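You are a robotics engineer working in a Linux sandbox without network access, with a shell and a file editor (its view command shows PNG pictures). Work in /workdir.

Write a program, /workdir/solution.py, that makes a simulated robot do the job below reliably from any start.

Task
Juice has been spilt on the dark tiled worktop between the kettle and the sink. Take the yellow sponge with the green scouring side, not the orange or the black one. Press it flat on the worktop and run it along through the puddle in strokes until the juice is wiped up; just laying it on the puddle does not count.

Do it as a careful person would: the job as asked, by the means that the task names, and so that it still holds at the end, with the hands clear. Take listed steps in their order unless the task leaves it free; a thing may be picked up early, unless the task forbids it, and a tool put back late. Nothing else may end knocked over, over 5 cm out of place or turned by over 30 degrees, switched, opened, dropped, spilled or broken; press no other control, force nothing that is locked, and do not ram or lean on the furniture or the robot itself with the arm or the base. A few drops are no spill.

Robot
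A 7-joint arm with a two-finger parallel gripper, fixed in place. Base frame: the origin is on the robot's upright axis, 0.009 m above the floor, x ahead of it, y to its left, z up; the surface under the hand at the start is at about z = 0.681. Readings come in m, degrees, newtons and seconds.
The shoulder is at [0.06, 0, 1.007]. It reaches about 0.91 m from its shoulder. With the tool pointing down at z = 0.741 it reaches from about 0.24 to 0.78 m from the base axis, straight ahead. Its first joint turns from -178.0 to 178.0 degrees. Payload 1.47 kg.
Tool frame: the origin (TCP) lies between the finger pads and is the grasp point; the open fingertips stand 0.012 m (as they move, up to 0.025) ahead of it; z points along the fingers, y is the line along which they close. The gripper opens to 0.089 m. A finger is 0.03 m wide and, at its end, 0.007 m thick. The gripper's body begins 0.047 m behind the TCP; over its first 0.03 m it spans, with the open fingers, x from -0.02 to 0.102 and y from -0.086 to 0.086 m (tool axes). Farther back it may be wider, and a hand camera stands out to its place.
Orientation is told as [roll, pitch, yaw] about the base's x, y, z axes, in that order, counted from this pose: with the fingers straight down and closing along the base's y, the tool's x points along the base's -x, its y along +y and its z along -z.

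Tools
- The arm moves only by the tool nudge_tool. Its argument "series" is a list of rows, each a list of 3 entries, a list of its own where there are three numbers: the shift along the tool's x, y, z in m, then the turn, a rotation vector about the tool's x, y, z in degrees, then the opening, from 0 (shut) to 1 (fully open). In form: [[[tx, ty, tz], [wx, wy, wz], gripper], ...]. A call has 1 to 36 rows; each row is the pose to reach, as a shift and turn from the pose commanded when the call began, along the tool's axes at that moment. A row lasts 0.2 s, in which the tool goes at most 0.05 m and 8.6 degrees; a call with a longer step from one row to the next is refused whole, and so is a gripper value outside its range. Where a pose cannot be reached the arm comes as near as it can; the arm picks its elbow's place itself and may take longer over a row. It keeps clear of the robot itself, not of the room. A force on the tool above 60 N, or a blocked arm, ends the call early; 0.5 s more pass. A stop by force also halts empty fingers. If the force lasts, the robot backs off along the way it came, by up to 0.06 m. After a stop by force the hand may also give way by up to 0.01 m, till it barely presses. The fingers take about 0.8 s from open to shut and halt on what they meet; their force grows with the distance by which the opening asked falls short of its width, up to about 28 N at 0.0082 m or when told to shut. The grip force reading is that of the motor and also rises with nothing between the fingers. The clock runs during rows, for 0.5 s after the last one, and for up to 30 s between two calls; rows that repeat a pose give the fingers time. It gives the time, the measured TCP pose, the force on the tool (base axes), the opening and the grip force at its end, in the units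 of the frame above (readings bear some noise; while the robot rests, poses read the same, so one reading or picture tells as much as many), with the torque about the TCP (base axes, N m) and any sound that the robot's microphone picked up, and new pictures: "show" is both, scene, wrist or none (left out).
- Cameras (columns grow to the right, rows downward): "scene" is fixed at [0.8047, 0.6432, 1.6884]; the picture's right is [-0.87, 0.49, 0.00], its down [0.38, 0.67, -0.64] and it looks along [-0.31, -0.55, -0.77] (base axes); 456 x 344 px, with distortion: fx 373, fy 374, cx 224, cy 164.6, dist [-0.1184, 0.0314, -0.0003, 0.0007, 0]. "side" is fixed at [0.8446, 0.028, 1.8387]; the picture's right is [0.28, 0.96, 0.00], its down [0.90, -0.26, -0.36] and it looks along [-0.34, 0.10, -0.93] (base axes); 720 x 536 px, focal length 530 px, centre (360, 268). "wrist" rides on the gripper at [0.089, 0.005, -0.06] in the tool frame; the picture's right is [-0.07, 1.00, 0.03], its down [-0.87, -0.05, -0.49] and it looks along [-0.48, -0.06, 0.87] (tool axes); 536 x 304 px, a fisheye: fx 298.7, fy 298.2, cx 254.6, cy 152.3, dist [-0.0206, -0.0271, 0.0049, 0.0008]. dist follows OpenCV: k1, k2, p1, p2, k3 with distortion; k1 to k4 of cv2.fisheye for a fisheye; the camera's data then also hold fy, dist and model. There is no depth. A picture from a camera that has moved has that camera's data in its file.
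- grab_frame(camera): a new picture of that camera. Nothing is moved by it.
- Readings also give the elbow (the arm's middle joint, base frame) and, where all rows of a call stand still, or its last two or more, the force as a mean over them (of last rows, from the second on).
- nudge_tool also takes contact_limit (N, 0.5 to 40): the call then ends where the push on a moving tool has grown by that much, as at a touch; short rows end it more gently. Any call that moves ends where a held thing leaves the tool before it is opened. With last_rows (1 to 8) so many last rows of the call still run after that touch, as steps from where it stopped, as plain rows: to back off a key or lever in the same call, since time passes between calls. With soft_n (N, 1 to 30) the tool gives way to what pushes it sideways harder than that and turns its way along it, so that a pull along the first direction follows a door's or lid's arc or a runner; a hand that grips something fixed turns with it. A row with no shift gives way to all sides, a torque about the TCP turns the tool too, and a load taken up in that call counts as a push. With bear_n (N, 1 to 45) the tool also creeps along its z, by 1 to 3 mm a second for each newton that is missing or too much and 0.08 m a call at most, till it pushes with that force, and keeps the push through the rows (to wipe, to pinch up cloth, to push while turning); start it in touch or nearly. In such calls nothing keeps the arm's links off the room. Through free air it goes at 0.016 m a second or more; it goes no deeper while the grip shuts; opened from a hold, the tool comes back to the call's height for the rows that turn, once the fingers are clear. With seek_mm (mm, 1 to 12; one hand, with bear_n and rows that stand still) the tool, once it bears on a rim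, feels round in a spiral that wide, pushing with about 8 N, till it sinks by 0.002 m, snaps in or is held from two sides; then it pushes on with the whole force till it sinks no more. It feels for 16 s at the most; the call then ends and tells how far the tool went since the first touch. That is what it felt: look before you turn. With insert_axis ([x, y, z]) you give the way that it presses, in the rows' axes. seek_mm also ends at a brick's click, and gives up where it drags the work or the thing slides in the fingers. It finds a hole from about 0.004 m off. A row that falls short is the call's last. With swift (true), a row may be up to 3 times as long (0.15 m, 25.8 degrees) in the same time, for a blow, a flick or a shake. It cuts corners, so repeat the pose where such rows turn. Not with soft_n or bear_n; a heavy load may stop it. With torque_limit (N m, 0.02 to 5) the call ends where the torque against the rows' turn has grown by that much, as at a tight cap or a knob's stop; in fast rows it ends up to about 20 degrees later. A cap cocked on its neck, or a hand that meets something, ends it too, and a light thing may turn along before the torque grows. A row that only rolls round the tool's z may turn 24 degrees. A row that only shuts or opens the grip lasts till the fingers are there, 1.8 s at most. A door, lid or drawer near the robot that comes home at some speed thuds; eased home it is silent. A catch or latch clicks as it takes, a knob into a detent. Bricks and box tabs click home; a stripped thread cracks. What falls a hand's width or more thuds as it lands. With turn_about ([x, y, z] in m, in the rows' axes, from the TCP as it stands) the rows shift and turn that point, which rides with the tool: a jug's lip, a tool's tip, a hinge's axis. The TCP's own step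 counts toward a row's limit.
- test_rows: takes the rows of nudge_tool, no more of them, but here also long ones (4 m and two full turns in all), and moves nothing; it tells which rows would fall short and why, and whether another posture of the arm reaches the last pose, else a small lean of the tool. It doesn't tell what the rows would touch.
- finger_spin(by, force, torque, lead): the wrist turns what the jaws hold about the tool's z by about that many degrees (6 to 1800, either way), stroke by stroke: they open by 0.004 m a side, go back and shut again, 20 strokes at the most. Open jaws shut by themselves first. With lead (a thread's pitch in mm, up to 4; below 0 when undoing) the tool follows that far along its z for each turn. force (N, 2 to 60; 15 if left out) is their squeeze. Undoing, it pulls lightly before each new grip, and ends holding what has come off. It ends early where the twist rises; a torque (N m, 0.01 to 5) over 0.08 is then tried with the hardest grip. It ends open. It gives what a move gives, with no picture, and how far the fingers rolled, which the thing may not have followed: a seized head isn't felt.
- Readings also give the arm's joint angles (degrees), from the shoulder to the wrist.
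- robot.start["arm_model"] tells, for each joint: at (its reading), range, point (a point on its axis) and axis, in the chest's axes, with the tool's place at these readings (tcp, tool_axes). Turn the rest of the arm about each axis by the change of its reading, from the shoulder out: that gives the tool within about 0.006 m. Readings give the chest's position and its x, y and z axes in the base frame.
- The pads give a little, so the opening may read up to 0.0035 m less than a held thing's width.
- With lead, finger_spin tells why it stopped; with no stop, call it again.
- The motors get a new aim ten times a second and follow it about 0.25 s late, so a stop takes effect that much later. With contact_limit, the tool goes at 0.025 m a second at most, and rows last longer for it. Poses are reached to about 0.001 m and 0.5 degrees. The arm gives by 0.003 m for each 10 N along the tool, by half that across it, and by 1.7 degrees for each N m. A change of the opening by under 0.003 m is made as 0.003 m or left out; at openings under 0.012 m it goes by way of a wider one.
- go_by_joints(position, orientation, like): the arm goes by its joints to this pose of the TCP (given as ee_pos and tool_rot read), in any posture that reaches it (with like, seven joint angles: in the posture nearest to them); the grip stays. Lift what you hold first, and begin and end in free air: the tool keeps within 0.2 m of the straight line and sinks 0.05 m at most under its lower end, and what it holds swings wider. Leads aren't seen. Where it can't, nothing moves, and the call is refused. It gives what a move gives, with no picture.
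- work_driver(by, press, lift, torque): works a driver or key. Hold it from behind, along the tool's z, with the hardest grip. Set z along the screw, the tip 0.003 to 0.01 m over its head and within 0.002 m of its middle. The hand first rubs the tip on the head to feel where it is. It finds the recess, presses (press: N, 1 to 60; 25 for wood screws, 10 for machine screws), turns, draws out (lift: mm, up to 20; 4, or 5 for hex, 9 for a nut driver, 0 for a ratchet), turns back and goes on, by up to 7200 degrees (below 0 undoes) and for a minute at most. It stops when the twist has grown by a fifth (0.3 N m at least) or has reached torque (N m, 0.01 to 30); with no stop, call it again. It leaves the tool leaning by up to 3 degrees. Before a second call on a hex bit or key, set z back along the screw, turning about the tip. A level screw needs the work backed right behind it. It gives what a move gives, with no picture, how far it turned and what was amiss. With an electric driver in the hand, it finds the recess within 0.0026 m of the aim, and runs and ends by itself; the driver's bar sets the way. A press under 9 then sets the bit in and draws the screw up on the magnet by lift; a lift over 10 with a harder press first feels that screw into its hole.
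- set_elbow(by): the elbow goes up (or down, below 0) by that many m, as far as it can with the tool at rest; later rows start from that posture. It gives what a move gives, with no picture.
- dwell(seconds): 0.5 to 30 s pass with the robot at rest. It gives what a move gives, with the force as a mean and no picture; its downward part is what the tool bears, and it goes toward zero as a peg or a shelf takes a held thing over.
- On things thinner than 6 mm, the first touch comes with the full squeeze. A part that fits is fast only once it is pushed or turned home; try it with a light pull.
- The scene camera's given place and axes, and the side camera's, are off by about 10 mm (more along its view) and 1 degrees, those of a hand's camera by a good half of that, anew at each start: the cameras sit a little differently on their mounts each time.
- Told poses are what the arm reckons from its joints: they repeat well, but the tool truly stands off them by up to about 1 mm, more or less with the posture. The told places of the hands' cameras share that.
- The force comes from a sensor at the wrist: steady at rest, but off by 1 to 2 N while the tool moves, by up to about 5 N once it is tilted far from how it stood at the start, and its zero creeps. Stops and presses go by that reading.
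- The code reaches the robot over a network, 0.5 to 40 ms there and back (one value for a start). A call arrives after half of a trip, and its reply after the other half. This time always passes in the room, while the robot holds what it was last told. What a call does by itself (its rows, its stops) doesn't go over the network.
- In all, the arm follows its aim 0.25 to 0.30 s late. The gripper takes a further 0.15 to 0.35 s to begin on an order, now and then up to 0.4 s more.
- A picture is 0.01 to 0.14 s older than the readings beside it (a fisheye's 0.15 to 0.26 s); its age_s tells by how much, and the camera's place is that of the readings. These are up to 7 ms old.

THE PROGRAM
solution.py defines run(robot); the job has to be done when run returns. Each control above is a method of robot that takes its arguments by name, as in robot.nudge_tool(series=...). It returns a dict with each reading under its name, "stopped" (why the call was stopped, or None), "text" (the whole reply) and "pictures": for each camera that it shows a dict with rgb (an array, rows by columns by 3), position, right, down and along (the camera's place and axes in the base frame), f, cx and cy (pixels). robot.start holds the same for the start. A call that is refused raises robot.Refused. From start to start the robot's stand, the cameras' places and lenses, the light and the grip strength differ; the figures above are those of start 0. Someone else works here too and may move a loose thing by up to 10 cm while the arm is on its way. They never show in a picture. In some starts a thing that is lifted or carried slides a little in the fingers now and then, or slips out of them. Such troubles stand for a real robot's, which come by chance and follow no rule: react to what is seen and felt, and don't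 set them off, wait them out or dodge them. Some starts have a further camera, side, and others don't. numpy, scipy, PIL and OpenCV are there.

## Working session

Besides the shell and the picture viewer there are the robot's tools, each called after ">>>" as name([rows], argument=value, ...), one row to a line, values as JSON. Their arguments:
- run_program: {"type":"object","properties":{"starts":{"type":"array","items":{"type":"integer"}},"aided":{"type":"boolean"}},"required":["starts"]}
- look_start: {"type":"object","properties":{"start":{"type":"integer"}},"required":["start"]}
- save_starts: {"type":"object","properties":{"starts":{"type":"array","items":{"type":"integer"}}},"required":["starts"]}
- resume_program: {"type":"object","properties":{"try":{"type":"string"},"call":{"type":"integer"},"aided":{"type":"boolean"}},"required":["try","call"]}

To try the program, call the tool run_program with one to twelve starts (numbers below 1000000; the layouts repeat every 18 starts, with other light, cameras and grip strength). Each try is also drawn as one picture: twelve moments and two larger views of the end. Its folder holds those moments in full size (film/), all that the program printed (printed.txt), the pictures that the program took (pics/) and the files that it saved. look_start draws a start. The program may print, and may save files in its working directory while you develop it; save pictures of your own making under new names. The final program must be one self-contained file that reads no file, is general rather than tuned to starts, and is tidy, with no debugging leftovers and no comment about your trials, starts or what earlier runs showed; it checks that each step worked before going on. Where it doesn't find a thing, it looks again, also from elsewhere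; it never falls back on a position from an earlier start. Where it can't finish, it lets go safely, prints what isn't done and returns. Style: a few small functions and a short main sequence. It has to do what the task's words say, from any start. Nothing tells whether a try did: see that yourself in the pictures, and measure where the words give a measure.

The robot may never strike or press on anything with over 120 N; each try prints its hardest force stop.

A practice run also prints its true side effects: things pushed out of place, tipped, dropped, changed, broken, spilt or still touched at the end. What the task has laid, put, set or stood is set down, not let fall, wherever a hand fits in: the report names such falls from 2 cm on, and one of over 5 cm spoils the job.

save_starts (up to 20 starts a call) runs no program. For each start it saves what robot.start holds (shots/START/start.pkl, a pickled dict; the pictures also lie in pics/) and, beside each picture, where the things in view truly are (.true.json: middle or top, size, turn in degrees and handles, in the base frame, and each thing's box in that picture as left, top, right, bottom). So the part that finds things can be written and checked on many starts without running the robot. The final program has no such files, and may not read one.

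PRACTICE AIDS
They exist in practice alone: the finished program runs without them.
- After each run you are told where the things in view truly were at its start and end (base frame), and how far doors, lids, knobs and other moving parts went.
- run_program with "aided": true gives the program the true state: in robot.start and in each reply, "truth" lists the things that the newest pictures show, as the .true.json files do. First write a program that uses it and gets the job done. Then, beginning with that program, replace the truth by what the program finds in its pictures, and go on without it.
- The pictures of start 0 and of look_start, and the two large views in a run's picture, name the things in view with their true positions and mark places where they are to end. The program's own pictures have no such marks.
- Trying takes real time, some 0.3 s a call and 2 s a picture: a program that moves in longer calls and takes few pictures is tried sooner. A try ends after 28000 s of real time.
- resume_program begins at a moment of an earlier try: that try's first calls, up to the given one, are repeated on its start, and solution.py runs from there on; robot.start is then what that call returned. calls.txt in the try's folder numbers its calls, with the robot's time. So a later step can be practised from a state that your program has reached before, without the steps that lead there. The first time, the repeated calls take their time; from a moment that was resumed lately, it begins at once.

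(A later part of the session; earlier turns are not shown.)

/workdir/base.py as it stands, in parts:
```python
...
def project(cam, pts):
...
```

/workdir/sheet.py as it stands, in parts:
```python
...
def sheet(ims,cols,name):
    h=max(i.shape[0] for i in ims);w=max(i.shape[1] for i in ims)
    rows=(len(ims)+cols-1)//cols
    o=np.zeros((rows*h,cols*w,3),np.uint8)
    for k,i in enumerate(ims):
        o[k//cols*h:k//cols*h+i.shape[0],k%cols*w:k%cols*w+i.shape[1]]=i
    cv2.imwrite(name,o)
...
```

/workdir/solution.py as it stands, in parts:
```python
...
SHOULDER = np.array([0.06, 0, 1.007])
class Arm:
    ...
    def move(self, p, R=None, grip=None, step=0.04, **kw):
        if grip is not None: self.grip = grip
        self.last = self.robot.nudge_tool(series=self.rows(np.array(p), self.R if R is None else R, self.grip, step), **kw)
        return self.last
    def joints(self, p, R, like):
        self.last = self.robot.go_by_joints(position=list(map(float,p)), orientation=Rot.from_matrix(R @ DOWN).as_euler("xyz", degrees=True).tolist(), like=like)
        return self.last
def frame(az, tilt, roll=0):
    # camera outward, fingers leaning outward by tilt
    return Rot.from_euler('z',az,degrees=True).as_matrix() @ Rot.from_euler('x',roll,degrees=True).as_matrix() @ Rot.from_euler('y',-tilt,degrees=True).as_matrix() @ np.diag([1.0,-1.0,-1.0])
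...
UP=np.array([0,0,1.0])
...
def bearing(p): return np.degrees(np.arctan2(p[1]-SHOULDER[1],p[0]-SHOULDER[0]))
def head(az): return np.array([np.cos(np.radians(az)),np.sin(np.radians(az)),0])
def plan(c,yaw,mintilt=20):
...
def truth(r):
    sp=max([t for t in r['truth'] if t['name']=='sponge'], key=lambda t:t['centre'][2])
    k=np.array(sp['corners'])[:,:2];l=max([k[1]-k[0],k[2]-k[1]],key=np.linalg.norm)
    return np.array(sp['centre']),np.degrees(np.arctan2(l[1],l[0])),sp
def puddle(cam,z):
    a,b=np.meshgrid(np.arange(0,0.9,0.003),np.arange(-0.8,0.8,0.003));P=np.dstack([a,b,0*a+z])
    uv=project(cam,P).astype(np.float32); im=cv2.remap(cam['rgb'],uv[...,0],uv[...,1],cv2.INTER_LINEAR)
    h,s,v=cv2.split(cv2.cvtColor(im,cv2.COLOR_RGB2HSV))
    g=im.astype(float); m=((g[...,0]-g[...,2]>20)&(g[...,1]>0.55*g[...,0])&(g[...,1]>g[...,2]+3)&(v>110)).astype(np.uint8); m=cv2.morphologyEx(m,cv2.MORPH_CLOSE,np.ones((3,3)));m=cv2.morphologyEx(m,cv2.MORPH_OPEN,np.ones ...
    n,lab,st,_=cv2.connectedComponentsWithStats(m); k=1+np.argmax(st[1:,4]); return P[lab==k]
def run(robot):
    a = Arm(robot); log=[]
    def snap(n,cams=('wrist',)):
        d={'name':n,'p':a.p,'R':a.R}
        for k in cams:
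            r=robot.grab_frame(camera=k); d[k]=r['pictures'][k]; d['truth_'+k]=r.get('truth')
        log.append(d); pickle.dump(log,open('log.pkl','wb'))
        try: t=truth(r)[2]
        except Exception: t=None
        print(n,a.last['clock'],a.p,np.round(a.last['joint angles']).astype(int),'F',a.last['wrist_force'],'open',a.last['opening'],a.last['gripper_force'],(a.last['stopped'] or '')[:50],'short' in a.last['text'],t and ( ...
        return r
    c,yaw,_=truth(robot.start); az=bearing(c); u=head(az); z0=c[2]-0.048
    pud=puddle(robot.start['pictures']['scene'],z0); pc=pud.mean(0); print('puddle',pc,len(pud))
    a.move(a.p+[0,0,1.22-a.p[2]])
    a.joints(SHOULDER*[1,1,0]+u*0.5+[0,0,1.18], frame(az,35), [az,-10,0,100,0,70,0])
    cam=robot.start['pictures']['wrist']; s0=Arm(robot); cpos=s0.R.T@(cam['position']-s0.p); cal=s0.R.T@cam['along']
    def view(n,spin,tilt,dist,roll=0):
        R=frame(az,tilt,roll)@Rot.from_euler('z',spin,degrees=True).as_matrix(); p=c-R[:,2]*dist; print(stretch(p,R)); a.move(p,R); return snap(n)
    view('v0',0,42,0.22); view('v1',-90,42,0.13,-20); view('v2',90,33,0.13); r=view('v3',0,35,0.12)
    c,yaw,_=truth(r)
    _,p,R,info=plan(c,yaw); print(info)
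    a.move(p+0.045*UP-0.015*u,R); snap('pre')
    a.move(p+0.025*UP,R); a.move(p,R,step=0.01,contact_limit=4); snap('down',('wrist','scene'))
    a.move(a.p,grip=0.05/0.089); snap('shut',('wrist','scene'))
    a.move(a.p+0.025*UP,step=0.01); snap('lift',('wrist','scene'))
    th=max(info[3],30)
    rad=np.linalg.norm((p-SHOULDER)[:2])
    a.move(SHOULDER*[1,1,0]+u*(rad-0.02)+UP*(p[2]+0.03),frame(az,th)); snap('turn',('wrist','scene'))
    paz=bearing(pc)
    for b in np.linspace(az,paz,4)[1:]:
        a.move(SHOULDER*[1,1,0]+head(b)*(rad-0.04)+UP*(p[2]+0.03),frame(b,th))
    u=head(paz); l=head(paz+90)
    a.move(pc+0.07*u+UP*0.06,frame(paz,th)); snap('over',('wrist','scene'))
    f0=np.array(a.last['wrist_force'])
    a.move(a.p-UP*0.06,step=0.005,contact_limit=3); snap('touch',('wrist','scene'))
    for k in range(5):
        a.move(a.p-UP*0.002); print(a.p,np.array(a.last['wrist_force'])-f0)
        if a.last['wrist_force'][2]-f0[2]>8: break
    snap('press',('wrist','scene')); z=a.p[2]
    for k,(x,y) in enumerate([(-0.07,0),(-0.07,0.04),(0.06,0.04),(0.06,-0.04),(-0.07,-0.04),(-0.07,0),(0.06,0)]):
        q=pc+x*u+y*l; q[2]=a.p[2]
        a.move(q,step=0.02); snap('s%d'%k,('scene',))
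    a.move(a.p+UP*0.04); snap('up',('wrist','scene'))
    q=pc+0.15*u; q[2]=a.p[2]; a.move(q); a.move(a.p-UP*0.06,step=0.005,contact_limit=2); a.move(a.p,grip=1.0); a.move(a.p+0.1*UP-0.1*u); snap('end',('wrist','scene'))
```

View /workdir/runs/005_start6/film.png

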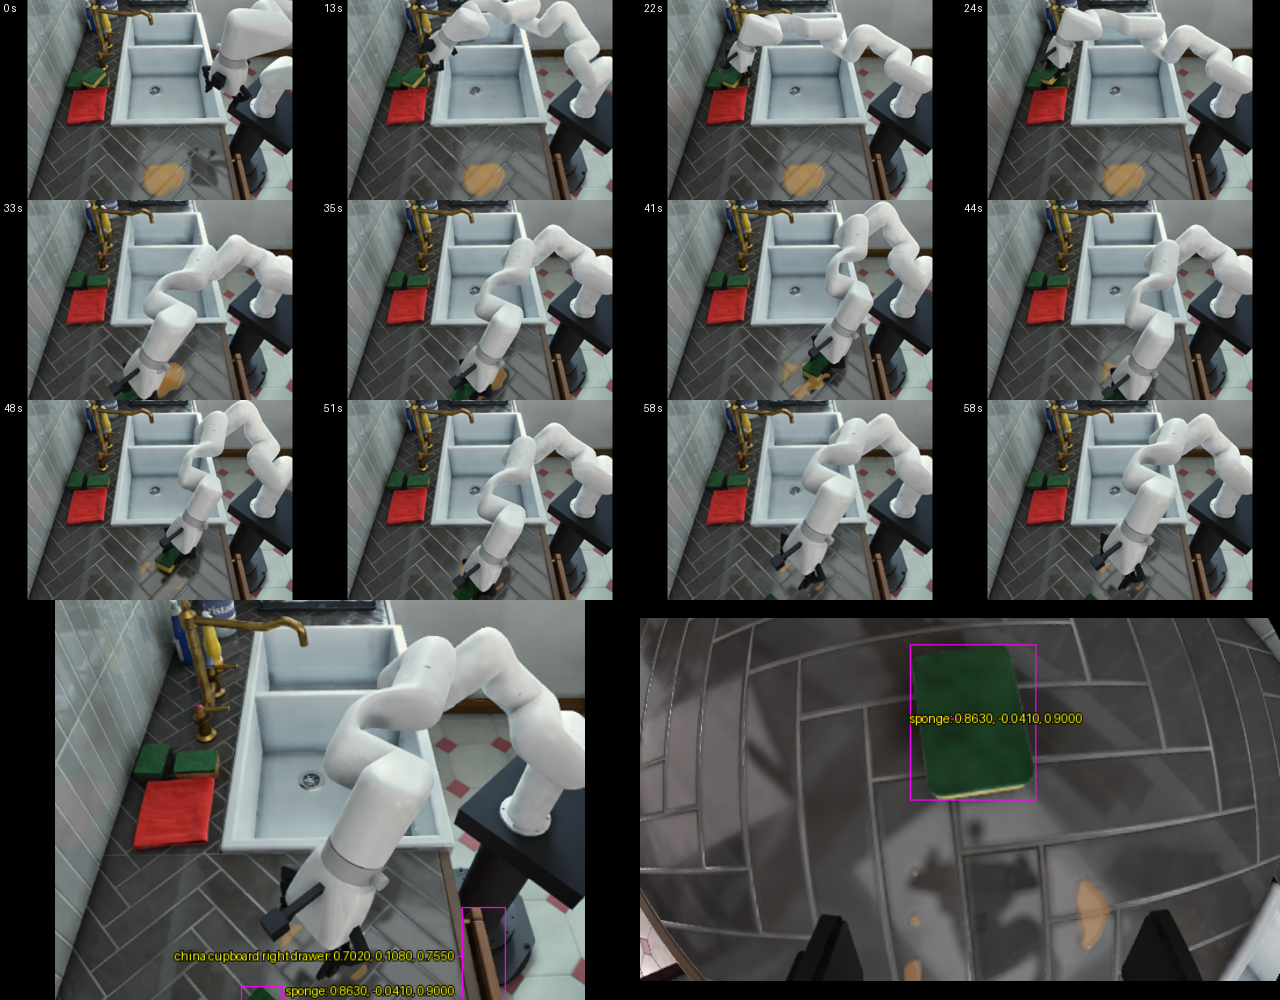

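```bash
cd /workdir; python3 - <<'E'
s=open('solution.py').read()
s=s[:s.index('def run(robot)')]+'''def run(robot):
    a = Arm(robot); log=[]; out=open('out.txt','w')
    def P(*x): print(*x,file=out,flush=True)
    def snap(n,cams=('wrist',)):
        d={'name':n,'p':a.p,'R':a.R}
        for k in cams:
            r=robot.grab_frame(camera=k); d[k]=r['pictures'][k]; d['truth_'+k]=r.get('truth')
        log.append(d); pickle.dump(log,open('log.pkl','wb'))
        try: t=truth(r)[2]
        except Exception: t=None
        P(n,a.last['clock'],a.p,np.round(a.last['joint angles']).astype(int),'F',a.last['wrist_force'],'o',a.last['opening'],a.last['gripper_force'],(a.last['stopped'] or '')[:50],'SHORT' if 'short' in a.last['text'] else '',t and (t['centre'],round(t['top_z']-t['centre'][2],3),round(truth(r)[1])))
        return r
    c,yaw,_=truth(robot.start); az=bearing(c); u=head(az); z0=c[2]-0.048
    pud=puddle(robot.start['pictures']['scene'],z0); pc=pud.mean(0)
    a.move(a.p+[0,0,1.22-a.p[2]])
    a.joints(SHOULDER*[1,1,0]+u*0.55+[0,0,1.18], frame(az,35), [az,0,0,100,0,50,0])
    a.last=robot.set_elbow(by=0.1)
    def view(n,spin,tilt,dist,roll=0):
        R=frame(az,tilt,roll)@Rot.from_euler('z',spin,degrees=True).as_matrix(); p=c-R[:,2]*dist; a.move(p,R); return snap(n)
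    view('v0',0,42,0.22); view('v1',-75,42,0.13,-15); view('v2',75,33,0.13); r=view('v3',0,35,0.12)
    c,yaw,_=truth(r)
    _,p,R,info=plan(c,yaw); P(np.round(info,2))
    a.move(p+0.045*UP-0.015*u,R); snap('pre')
    a.move(p+0.025*UP,R); a.move(p,R,step=0.01,contact_limit=4); snap('down',('wrist','scene'))
    for g in (0.055,0.05,0.045,0.04):
        a.move(a.p,grip=g/0.089); snap('shut',('scene',))
    a.move(a.p+0.025*UP,step=0.01); snap('lift',('wrist','scene'))
    R=a.R
    rad=np.linalg.norm((p-SHOULDER)[:2]); paz=bearing(pc); prad=np.linalg.norm((pc-SHOULDER)[:2])
    def rz(d): return Rot.from_euler('z',d,degrees=True).as_matrix()
    R=rz(-info[0]+np.sign(info[0])*info[1])@R
    a.move(SHOULDER*[1,1,0]+u*(rad-0.04)+UP*(p[2]+0.03),R); snap('turn',('wrist','scene'))
    for b in np.linspace(az,paz-14,3)[1:]:
        a.move(SHOULDER*[1,1,0]+head(b)*(rad-0.04)+UP*(p[2]+0.03),rz(b-az)@R)
    a.move(SHOULDER*[1,1,0]+head(b)*(prad+0.08)+UP*(p[2]+0.0)); snap('over',('wrist','scene'))
    a.move(a.p-UP*0.06,step=0.005,contact_limit=2.5); snap('touch',('wrist','scene'))
    a.move(a.p,grip=1.0); a.move(a.p+0.04*UP); r=snap('free',('scene','wrist'))
    c,yaw,_=truth(r); az=bearing(c)
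    view('w0',0,30,0.12)
    R=frame(paz,28); a.move(pc-0.15*R[:,2],R); snap('pud',('scene','wrist'))
    r=view('w1',0,30,0.12)
    c,yaw,_=truth(r)
    _,p,R,info=plan(c,yaw); P(np.round(info,2))
    a.move(p+0.035*UP,R); snap('pre2'); f0=np.array(a.last['wrist_force'])
    a.move(p,R,step=0.01,contact_limit=4)
    for g in (0.05,0.04,0.035):
        a.move(a.p,grip=g/0.089); snap('shut2',('scene','wrist'))
    for k in range(8):
        a.move(a.p-UP*0.002); P(a.p,np.array(a.last['wrist_force'])-f0)
        if a.last['wrist_force'][2]-f0[2]>8: break
    snap('press',('scene','wrist')); u=head(paz); l=head(paz+90); home=a.p
    for k,(x,y) in enumerate([(0.09,-0.04),(-0.07,-0.04),(-0.07,0),(0.06,0),(0.06,0.04),(-0.07,0.04)]):
        q=pc+x*u+y*l; q[2]=a.p[2]
        a.move(q,frame(paz,info[3]),step=0.02); snap('s%d'%k,('scene','wrist'))
    a.move(home,step=0.02); a.move(a.p+0.004*UP); a.move(a.p,grip=1.0); a.move(a.p+0.05*UP)
    R=frame(paz,28); a.move(pc-0.15*R[:,2],R); snap('end',('scene','wrist'))
'''
open('solution.py','w').write(s)
E
```

```text
(no output)
```

>>> run_program(starts=[4,3,6,0], aided=true)

```text
start 4: the program ran to its end; ended at 75 s after 92 calls; force stops 0; side effects: none; picture: runs/006_start4/film.png
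truly, at the start (base frame, m): sponge middle [0.473, -0.725, 0.929]; tap spout middle [0.277, -0.747, 1.139], turned to -14.0 degrees (shut 0.0, open 60.0); hot tap lever middle [0.373, -0.765, 0.961], turned to 0.0 degrees (shut 0.0, open 90.0)
truly, at the end (base frame, m): sponge middle [0.608, -0.379, 0.898]
truly, parts that move: tap spout turns from 0 (shut) to 60 (open) degrees: -14 at the start, -14 to -14 on the way, -14 at the end; hot tap lever turns from 0 (shut) to 90 (open) degrees: 0 at the start, 0 to 0 on the way, 0 at the end; cold tap lever turns from 0 (shut) to 90 (open) degrees: 0 at the start, 0 to 0 on the way, 0 at the end; soap dispenser pump slides from 0 (shut) to 13 (open) mm: -0 at the start, -0 to -0 on the way, -0 at the end

start 3: the program ran to its end; ended at 78 s after 93 calls; force stops 0; side effects: none; picture: runs/006_start3/film.png
truly, at the start (base frame, m): sponge middle [0.491, -0.704, 0.943]; teaspoon middle [0.494, -0.095, 0.745], turned -53.0 degrees; teaspoon middle [0.533, -0.064, 0.745], turned -53.0 degrees
truly, at the end (base frame, m): sponge middle [0.666, -0.382, 0.911]; china cupboard right drawer middle [0.643, -0.042, 0.767], slid to 0.0749 (shut 0.0, open 0.39)
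truly, parts that move: tap spout turns from 0 (shut) to 60 (open) degrees: -14 at the start, -14 to -14 on the way, -14 at the end; hot tap lever turns from 0 (shut) to 90 (open) degrees: 0 at the start, 0 to 0 on the way, 0 at the end; cold tap lever turns from 0 (shut) to 90 (open) degrees: 0 at the start, 0 to 0 on the way, 0 at the end; soap dispenser pump slides from 0 (shut) to 13 (open) mm: -0 at the start, -0 to -0 on the way, -0 at the end; china cupboard right drawer slides from 0 (shut) to 390 (open) mm: 74.9 at the start, 74.9 to 74.9 on the way, 74.9 at the end

start 6: the program ran to its end; ended at 77 s after 92 calls; force stops 0; side effects: none; picture: runs/006_start6/film.png
truly, at the start (base frame, m): sponge middle [0.632, -0.577, 0.931]
truly, at the end (base frame, m): sponge middle [0.751, -0.235, 0.9]; china cupboard right drawer middle [0.702, 0.108, 0.755], slid to 0.0461 (shut 0.0, open 0.39)
truly, parts that move: tap spout turns from 0 (shut) to 60 (open) degrees: -14 at the start, -14 to -14 on the way, -14 at the end; hot tap lever turns from 0 (shut) to 90 (open) degrees: 0 at the start, 0 to 0 on the way, 0 at the end; cold tap lever turns from 0 (shut) to 90 (open) degrees: 0 at the start, 0 to 0 on the way, 0 at the end; soap dispenser pump slides from 0 (shut) to 13 (open) mm: -0 at the start, -0 to -0 on the way, -0 at the end; china cupboard right drawer slides from 0 (shut) to 390 (open) mm: 46.1 at the start, 46.1 to 46.1 on the way, 46.1 at the end

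start 0: the program ran to its end; ended at 81 s after 93 calls; force stops 0; side effects: none; picture: runs/006_start0/film.png
truly, at the start (base frame, m): sponge middle [0.834, 0.006, 0.928]; tap spout middle [0.759, -0.158, 1.138], turned to -14.0 degrees (shut 0.0, open 60.0)
truly, at the end (base frame, m): sponge middle [0.689, 0.349, 0.897]
truly, parts that move: tap spout turns from 0 (shut) to 60 (open) degrees: -14 at the start, -14 to -12.8 on the way, -12.8 at the end; hot tap lever turns from 0 (shut) to 90 (open) degrees: 0 at the start, 0 to 0 on the way, 0 at the end; cold tap lever turns from 0 (shut) to 90 (open) degrees: 0 at the start, 0 to 0 on the way, 0 at the end; soap dispenser pump slides from 0 (shut) to 13 (open) mm: -0 at the start, -0 to -0 on the way, -0 at the end
```

```bash
cd /workdir; cut -c1-170 runs/006_start3/out.txt | sed 's/  */ /g'; for s in 4 6 0; do echo; cut -c1-170 runs/006_start$s/out.txt | sed 's/  */ /g' | sed -n '5,7p;11,12p;15p'; done; cat > show.py <<'E'
import pickle,cv2,numpy as np,sys
from sheet import sheet
def show(runs,names,cam,out,scale=1,cols=None):
    ims=[]
    for r in runs:
        L={d['name']:d for d in pickle.load(open(f'runs/{r}/log.pkl','rb'))}
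        for n in names:
            im=cv2.resize(L[n][cam]['rgb'][:,:,::-1],None,fx=scale,fy=scale,interpolation=cv2.INTER_AREA); cv2.putText(im,n,(5,15),0,0.5,(255,0,255),1); ims.append(im)
    sheet(ims,cols or len(names),out)
E
python3 -c "
from show import *
show(['006_start3'],['v0','v1','v2','v3','pre','down','lift','touch','w0','pud','shut2','press','s1','s3','s5','end'],'wrist','v1.png',0.75,4)"
```

```text
v0 7.1 [ 0.4141 -0.5788 1.1066] [-57 11 -1 99 0 28 0] F [1.2, 0.7, 1.8] o 0.0888 0.0 ([0.491, -0.704, 0.943], 0.016, 48)
v1 9.9 [ 0.4668 -0.6168 1.036 ] [-54 27 0 88 -32 27 -53] F [1.8, 1.0, 1.8] o 0.0888 0.1 ([0.491, -0.704, 0.943], 0.016, 48)
v2 14.4 [ 0.4543 -0.6438 1.0527] [-49 34 -14 70 11 44 69] F [0.8, 0.3, 1.3] o 0.0888 0.1 ([0.491, -0.704, 0.943], 0.016, 48)
v3 16.9 [ 0.4549 -0.6453 1.0409] [-58 33 -1 74 1 38 -1] F [1.2, 0.7, 1.2] o 0.0888 0.0 ([0.491, -0.704, 0.943], 0.016, 48)
[-73.32 30. 14. 30. 0.19]
pre 18.8 [ 0.481 -0.6796 1.0098] [-48 52 -17 47 0 52 51] F [1.3, 0.6, 1.4] o 0.0888 0.1 ([0.491, -0.704, 0.943], 0.016, 48)
down 22.6 [ 0.4884 -0.6929 0.9641] [-49 58 -17 44 1 49 51] F [1.5, 0.6, 1.2] o 0.0888 0.0 ([0.491, -0.704, 0.942], 0.017, 48)
shut 23.9 [ 0.4886 -0.6927 0.9652] [-48 58 -17 44 1 50 51] F [1.3, 1.4, 3.2] o 0.056 3.0 ([0.493, -0.707, 0.94], 0.021, 54)
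shut 25.6 [ 0.4876 -0.693 0.965 ] [-49 58 -17 43 1 50 51] F [1.2, 1.4, 3.7] o 0.05 4.0 ([0.495, -0.708, 0.939], 0.024, 55)
shut 26.7 [ 0.4879 -0.693 0.965 ] [-49 58 -17 43 1 50 51] F [1.1, 1.7, 3.7] o 0.0452 2.6 ([0.497, -0.708, 0.938], 0.025, 56)
shut 28.7 [ 0.488 -0.6922 0.9649] [-48 57 -17 44 1 49 51] F [1.0, 1.8, 4.0] o 0.0384 4.1 ([0.498, -0.709, 0.938], 0.026, 57)
lift 30.0 [ 0.488 -0.6929 0.9885] [-49 59 -17 38 1 54 51] F [1.5, 0.8, 1.2] o 0.0376 2.4 ([0.499, -0.708, 0.953], 0.025, 63)
turn 31.8 [ 0.4653 -0.6602 0.9959] [-68 43 10 64 10 45 -5] F [0.6, 0.1, 1.6] o 0.0376 2.0 ([0.48, -0.661, 0.954], 0.041, 107)
over 37.5 [ 0.6401 -0.3971 0.9643] [-52 28 18 93 10 31 -8] F [-0.6, -0.2, 0.9] o 0.0376 2.2 ([0.658, -0.398, 0.924], 0.027, -53)
touch 39.3 [ 0.64 -0.3975 0.9464] [-52 30 18 94 11 28 -8] F [-0.8, -0.1, 2.1] o 0.0376 2.0 stopped in row 6: the force on the tool changed by ([0.661, -0.399, 0
free 41.5 [ 0.6402 -0.3967 0.9853] [-52 27 18 91 11 34 -7] F [-0.6, -0.1, 0.6] o 0.0888 0.1 ([0.664, -0.388, 0.911], 0.016, 108)
w0 42.8 [ 0.614 -0.3558 1.0152] [-42 16 11 101 -5 34 3] F [0.2, 0.1, 0.4] o 0.0888 0.1 ([0.664, -0.388, 0.911], 0.016, 108)
pud 44.4 [ 0.5771 -0.1918 1.0265] [-37 -4 16 123 2 34 -1] F [-0.3, 0.2, 0.3] o 0.0888 0.1 ([0.664, -0.388, 0.911], 0.016, 108)
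w1 46.0 [ 0.6146 -0.3561 1.0151] [-41 16 9 101 -4 33 2] F [0.2, 0.2, 0.8] o 0.0888 0.0 ([0.664, -0.388, 0.911], 0.016, 108)
[-39.05 6. 6. 20. 0.1 ]
pre2 47.7 [ 0.6582 -0.3823 0.9655] [-32 34 1 77 -10 50 41] F [0.6, 0.1, 0.8] o 0.0888 0.0 ([0.664, -0.388, 0.911], 0.016, 108)
shut2 51.3 [ 0.6596 -0.3823 0.9325] [-32 36 1 80 -10 45 42] F [0.0, 0.4, 3.5] o 0.0516 5.4 ([0.666, -0.389, 0.911], 0.016, 110)
shut2 53.2 [ 0.6595 -0.3823 0.9338] [-32 35 1 80 -10 45 42] F [0.1, 0.8, 4.6] o 0.042 7.2 ([0.666, -0.389, 0.911], 0.017, 110)
shut2 55.1 [ 0.66 -0.3825 0.9342] [-32 35 1 80 -10 45 42] F [-0.2, 0.9, 5.6] o 0.038 9.2 ([0.666, -0.389, 0.911], 0.017, 110)
[ 0.6597 -0.3824 0.9333] [-0.6 0.9 5.5]
[ 0.6606 -0.3829 0.9322] [-1.2 1.2 6.5]
[ 0.6602 -0.3824 0.9309] [-1.1 0.6 7.6]
[ 0.6599 -0.3825 0.9299] [-1.2 0.7 8.6]
press 58.5 [ 0.6599 -0.3825 0.9299] [-32 36 1 80 -10 44 42] F [-0.6, 0.8, 9.4] o 0.038 10.1 ([0.667, -0.389, 0.911], 0.016, 110)
s0 60.3 [ 0.7138 -0.2886 0.9283] [-34 37 14 79 -11 45 3] F [-1.3, -2.6, 8.1] o 0.0376 10.2 ([0.722, -0.293, 0.911], 0.018, -25)
s1 62.6 [ 0.567 -0.2285 0.9293] [-45 7 21 123 -1 31 -4] F [3.2, -1.0, 7.8] o 0.0376 9.8 ([0.578, -0.232, 0.911], 0.018, -26)
s2 63.6 [ 0.5752 -0.1944 0.9284] [-42 6 21 124 -5 31 3] F [-0.9, -3.5, 8.2] o 0.0376 9.7 ([0.584, -0.199, 0.911], 0.018, -25)
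s3 65.5 [ 0.6995 -0.2327 0.9282] [-34 31 17 90 -13 41 8] F [-3.6, 1.0, 8.6] o 0.038 10.4 ([0.707, -0.234, 0.91], 0.019, -22)
s4 66.5 [ 0.714 -0.2038 0.9285] [-30 31 16 89 -14 42 12] F [-1.8, -2.9, 7.6] o 0.0376 9.6 ([0.722, -0.208, 0.911], 0.017, -25)
s5 68.4 [ 0.5943 -0.1525 0.9291] [-34 7 19 123 -7 30 10] F [3.4, -1.0, 8.0] o 0.038 9.8 ([0.606, -0.156, 0.911], 0.018, -25)
end 77.7 [ 0.5771 -0.1923 1.0285] [-42 -5 21 122 3 34 -2] F [-0.2, 0.3, 0.7] o 0.0884 0.2 ([0.666, -0.382, 0.911], 0.016, -25)

[-5.97e+00 2.00e+00 2.00e+00 3.20e+01 1.00e-02]
pre 17.6 [ 0.4604 -0.7021 0.9931] [-60 51 -1 49 0 47 5] F [0.6, 0.0, -0.2] o 0.0888 0.0 ([0.473, -0.725, 0.929], 0.016, 114)
down 21.7 [ 0.4673 -0.7163 0.9476] [-60 58 -1 45 0 45 5] F [0.4, 0.0, 0.7] o 0.0888 0.1 ([0.473, -0.725, 0.929], 0.016, 114)
shut 28.1 [ 0.4666 -0.7157 0.9504] [-60 58 -1 46 0 44 5] F [0.3, 0.1, 4.2] o 0.0428 7.6 ([0.473, -0.726, 0.928], 0.017, 114)
lift 29.2 [ 0.4671 -0.7153 0.9722] [-60 58 -1 41 0 49 5] F [0.7, -0.3, 0.8] o 0.0421 6.3 ([0.473, -0.726, 0.947], 0.02, 114)
touch 37.1 [ 0.598 -0.381 0.9235] [-43 22 8 110 -4 16 3] F [0.6, 0.0, 2.3] o 0.0423 5.8 stopped in row 8: the force on the tool changed by ([0.609, -0.387, 0.8

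[66.7 16. 16. 24. 0.16]
pre 19.6 [ 0.6124 -0.5618 0.9983] [-54 51 14 47 -1 56 -57] F [0.1, 0.1, 0.0] o 0.0887 0.1 ([0.632, -0.577, 0.931], 0.016, 21)
down 23.6 [ 0.6231 -0.5724 0.9525] [-53 57 13 44 -1 53 -57] F [-0.2, -0.3, 0.2] o 0.0887 0.0 ([0.632, -0.577, 0.931], 0.016, 21)
shut 28.4 [ 0.6229 -0.5727 0.9546] [-54 57 13 44 -1 52 -58] F [-0.6, 0.2, 2.9] o 0.0415 5.6 ([0.634, -0.581, 0.93], 0.02, 14)
lift 29.7 [ 0.6224 -0.5727 0.9771] [-53 58 13 39 -1 57 -57] F [0.1, 0.1, 0.1] o 0.04 1.7 ([0.632, -0.588, 0.944], 0.025, 12)
touch 39.6 [ 0.7501 -0.216 0.9307] [-11 37 -4 81 -21 41 13] F [0.2, 0.4, 1.4] o 0.04 1.7 stopped in row 7: the force on the tool changed by ([0.753, -0.235, 0.902

[65.01 12. 8. 20. 0.19]
pre 19.3 [0.8121 0.0011 0.9926] [-11 50 17 47 -1 66 -56] F [0.0, -0.2, 0.1] o 0.0889 0.0 ([0.834, 0.006, 0.928], 0.016, 65)
down 23.2 [0.8269 0.0018 0.9461] [-10 55 17 46 -1 62 -58] F [0.2, -0.1, 0.0] o 0.0889 0.1 ([0.834, 0.006, 0.928], 0.016, 65)
shut 29.4 [0.8274 0.0016 0.9478] [-10 56 17 44 -1 63 -58] F [-0.5, -0.8, 3.7] o 0.0425 7.6 ([0.835, 0.008, 0.926], 0.02, 60)
lift 30.6 [0.8273 0.0029 0.9707] [ -9 57 16 38 -1 68 -57] F [0.4, -0.1, -0.1] o 0.0417 5.5 ([0.836, 0.008, 0.944], 0.021, 60)
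touch 41.2 [0.6769 0.3405 0.9247] [ 26 34 6 83 -16 43 10] F [0.6, 0.1, 1.1] o 0.0421 7.0 stopped in row 7: the force on the tool changed by ([0.688, 0.342, 0.899],
```

View /workdir/v1.png

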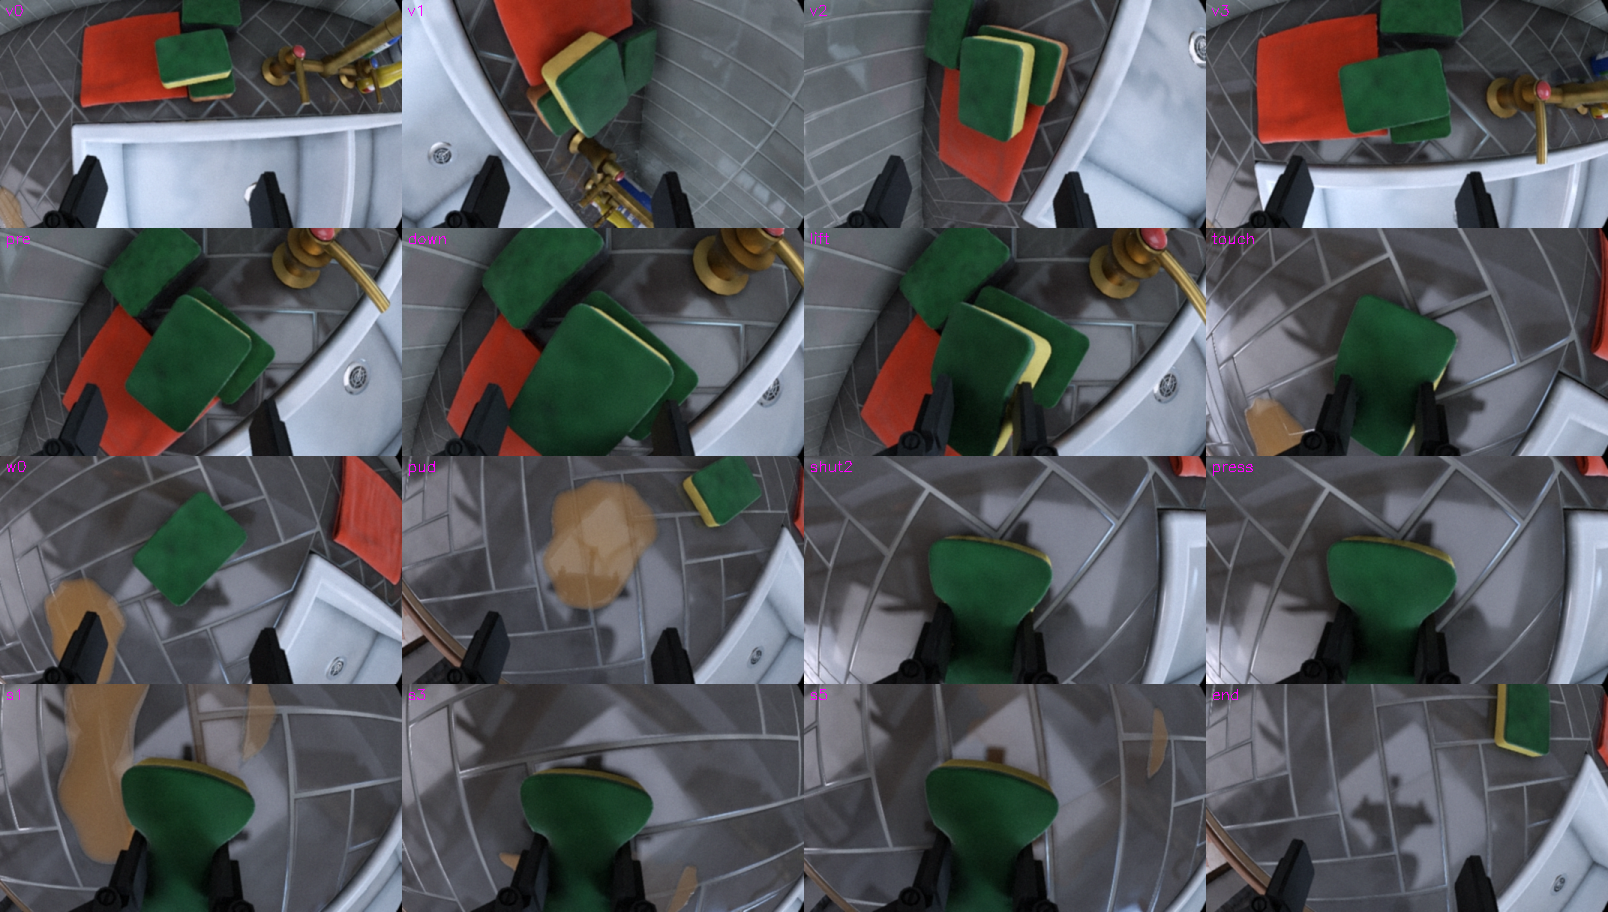

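```bash
cd /workdir; cat > data.py <<'E'
from base import *
import json,glob,os
def tr(things):
    sp=max([t for t in things if t['name']=='sponge'], key=lambda t:t['centre'][2])
    k=np.array(sp['corners'])[:,:2];l=max([k[1]-k[0],k[2]-k[1]],key=np.linalg.norm)
    return np.array(sp['centre']),np.degrees(np.arctan2(l[1],l[0]))
def start(s):
    d=pickle.load(open(f'shots/{s}/start.pkl','rb'));T=[]
    for c in d['pictures']: T+=json.load(open(f'shots/{s}/pics/000_{c}.true.json'))['things']
    return d,tr(T)
def log(r): return {d['name']:d for d in pickle.load(open(f'runs/{r}/log.pkl','rb'))}
E
cat > col.py <<'E'
from data import *
from sheet import sheet
def bal(rgb):
    im=rgb.astype(np.float32)+1; px=im[::4,::4].reshape(-1,3)
    px=px[(px.min(1)>40)&(px.max(1)<245)&(px.max(1)<1.45*px.min(1))]
    w=np.median(px/px.mean(1,keepdims=True),0); return im/w,w
ims=[]
for s in range(36):
    d,(c,yaw)=start(s); cam=d['pictures']['scene']; im,w=bal(cam['rgb'])
    u,v=project(cam,c).astype(int); r=30
    cr=im[max(v-r,0):v+r,max(u-r,0):u+r]; R,G,B=cr.transpose(2,0,1)
    m=(B<0.75*G)&(G>0.8*R)&(G<1.15*R)&(R>100); m[:12]=0
    m=cv2.erode(m.astype(np.uint8),np.ones((2,2)))>0
    ct=cr[r-8:r-2,r-3:r+3].reshape(-1,3).mean(0)
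    if s%2==0: print(s,np.round(w,2),'yellow n',m.sum(),'G/R',np.round(np.percentile((G/R)[m],[20,50,80]),2),'B/G',np.round(np.median((B/G)[m]),2),'R',np.round(np.median(R[m])),'top',np.round(ct/ct[1],2),round(ct[1]))
    big=cv2.resize(cr,(200,200),interpolation=cv2.INTER_CUBIC); R,G,B=big.transpose(2,0,1)
    h=cv2.applyColorMap(np.clip((G/R-0.6)/0.5*255,0,255).astype(np.uint8),cv2.COLORMAP_JET); h[(B>0.8*G)|(G>1.1*R)|(R<60)]=0
    if s%2==0: ims+= [np.clip(big[:,:,::-1],0,255).astype(np.uint8),h]
sheet(ims,8,'v1.png')
E
python3 col.py
```

```text
0 [0.92 1.01 1.07] yellow n 110 G/R [0.81 0.87 0.91] B/G 0.55 R 140.0 top [0.49 1.   0.65] 86
2 [1.04 0.97 0.98] yellow n 109 G/R [0.85 0.87 0.9 ] B/G 0.55 R 137.0 top [0.59 1.   0.7 ] 76
4 [0.95 0.95 1.11] yellow n 228 G/R [0.83 0.85 0.9 ] B/G 0.56 R 131.0 top [0.95 1.   0.6 ] 79
6 [0.96 1.03 1.01] yellow n 117 G/R [0.83 0.85 0.88] B/G 0.52 R 140.0 top [0.54 1.   0.67] 77
8 [0.96 0.99 1.04] yellow n 120 G/R [0.87 0.93 0.95] B/G 0.59 R 198.0 top [0.62 1.   0.74] 81
10 [0.91 1.04 1.05] yellow n 93 G/R [0.83 0.92 0.93] B/G 0.66 R 204.0 top [0.6  1.   0.72] 76
12 [0.95 1.01 1.03] yellow n 94 G/R [0.81 0.84 0.87] B/G 0.53 R 144.0 top [1.18 1.   0.49] 106
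14 [0.95 0.98 1.06] yellow n 157 G/R [0.84 0.85 0.87] B/G 0.56 R 126.0 top [0.59 1.   0.7 ] 81
16 [0.95 1.01 1.03] yellow n 239 G/R [0.85 0.87 0.91] B/G 0.51 R 127.0 top [0.62 1.   0.77] 92
18 [1.   0.99 1.01] yellow n 102 G/R [0.85 0.88 0.91] B/G 0.56 R 163.0 top [0.55 1.   0.66] 88
20 [0.97 1.   1.03] yellow n 108 G/R [0.83 0.86 0.9 ] B/G 0.54 R 152.0 top [0.53 1.   0.66] 88
22 [0.93 1.   1.08] yellow n 49 G/R [0.83 0.94 0.97] B/G 0.58 R 163.0 top [0.51 1.   0.62] 88
24 [0.94 1.03 1.03] yellow n 116 G/R [0.84 0.89 0.93] B/G 0.55 R 141.0 top [0.95 1.   0.97] 59
26 [0.89 1.03 1.07] yellow n 153 G/R [0.88 0.91 0.92] B/G 0.63 R 265.0 top [0.73 1.   0.82] 96
28 [1.01 0.99 1.  ] yellow n 108 G/R [0.83 0.87 0.97] B/G 0.57 R 114.0 top [0.63 1.   0.8 ] 66
30 [0.95 1.   1.06] yellow n 302 G/R [0.83 0.85 0.9 ] B/G 0.5 R 139.0 top [1.02 1.   0.94] 53
32 [0.9  1.02 1.08] yellow n 99 G/R [0.81 0.83 0.92] B/G 0.48 R 114.0 top [0.5  1.   0.66] 78
34 [0.92 0.98 1.1 ] yellow n 95 G/R [0.88 0.91 0.93] B/G 0.55 R 137.0 top [0.57 1.   0.77] 81
```

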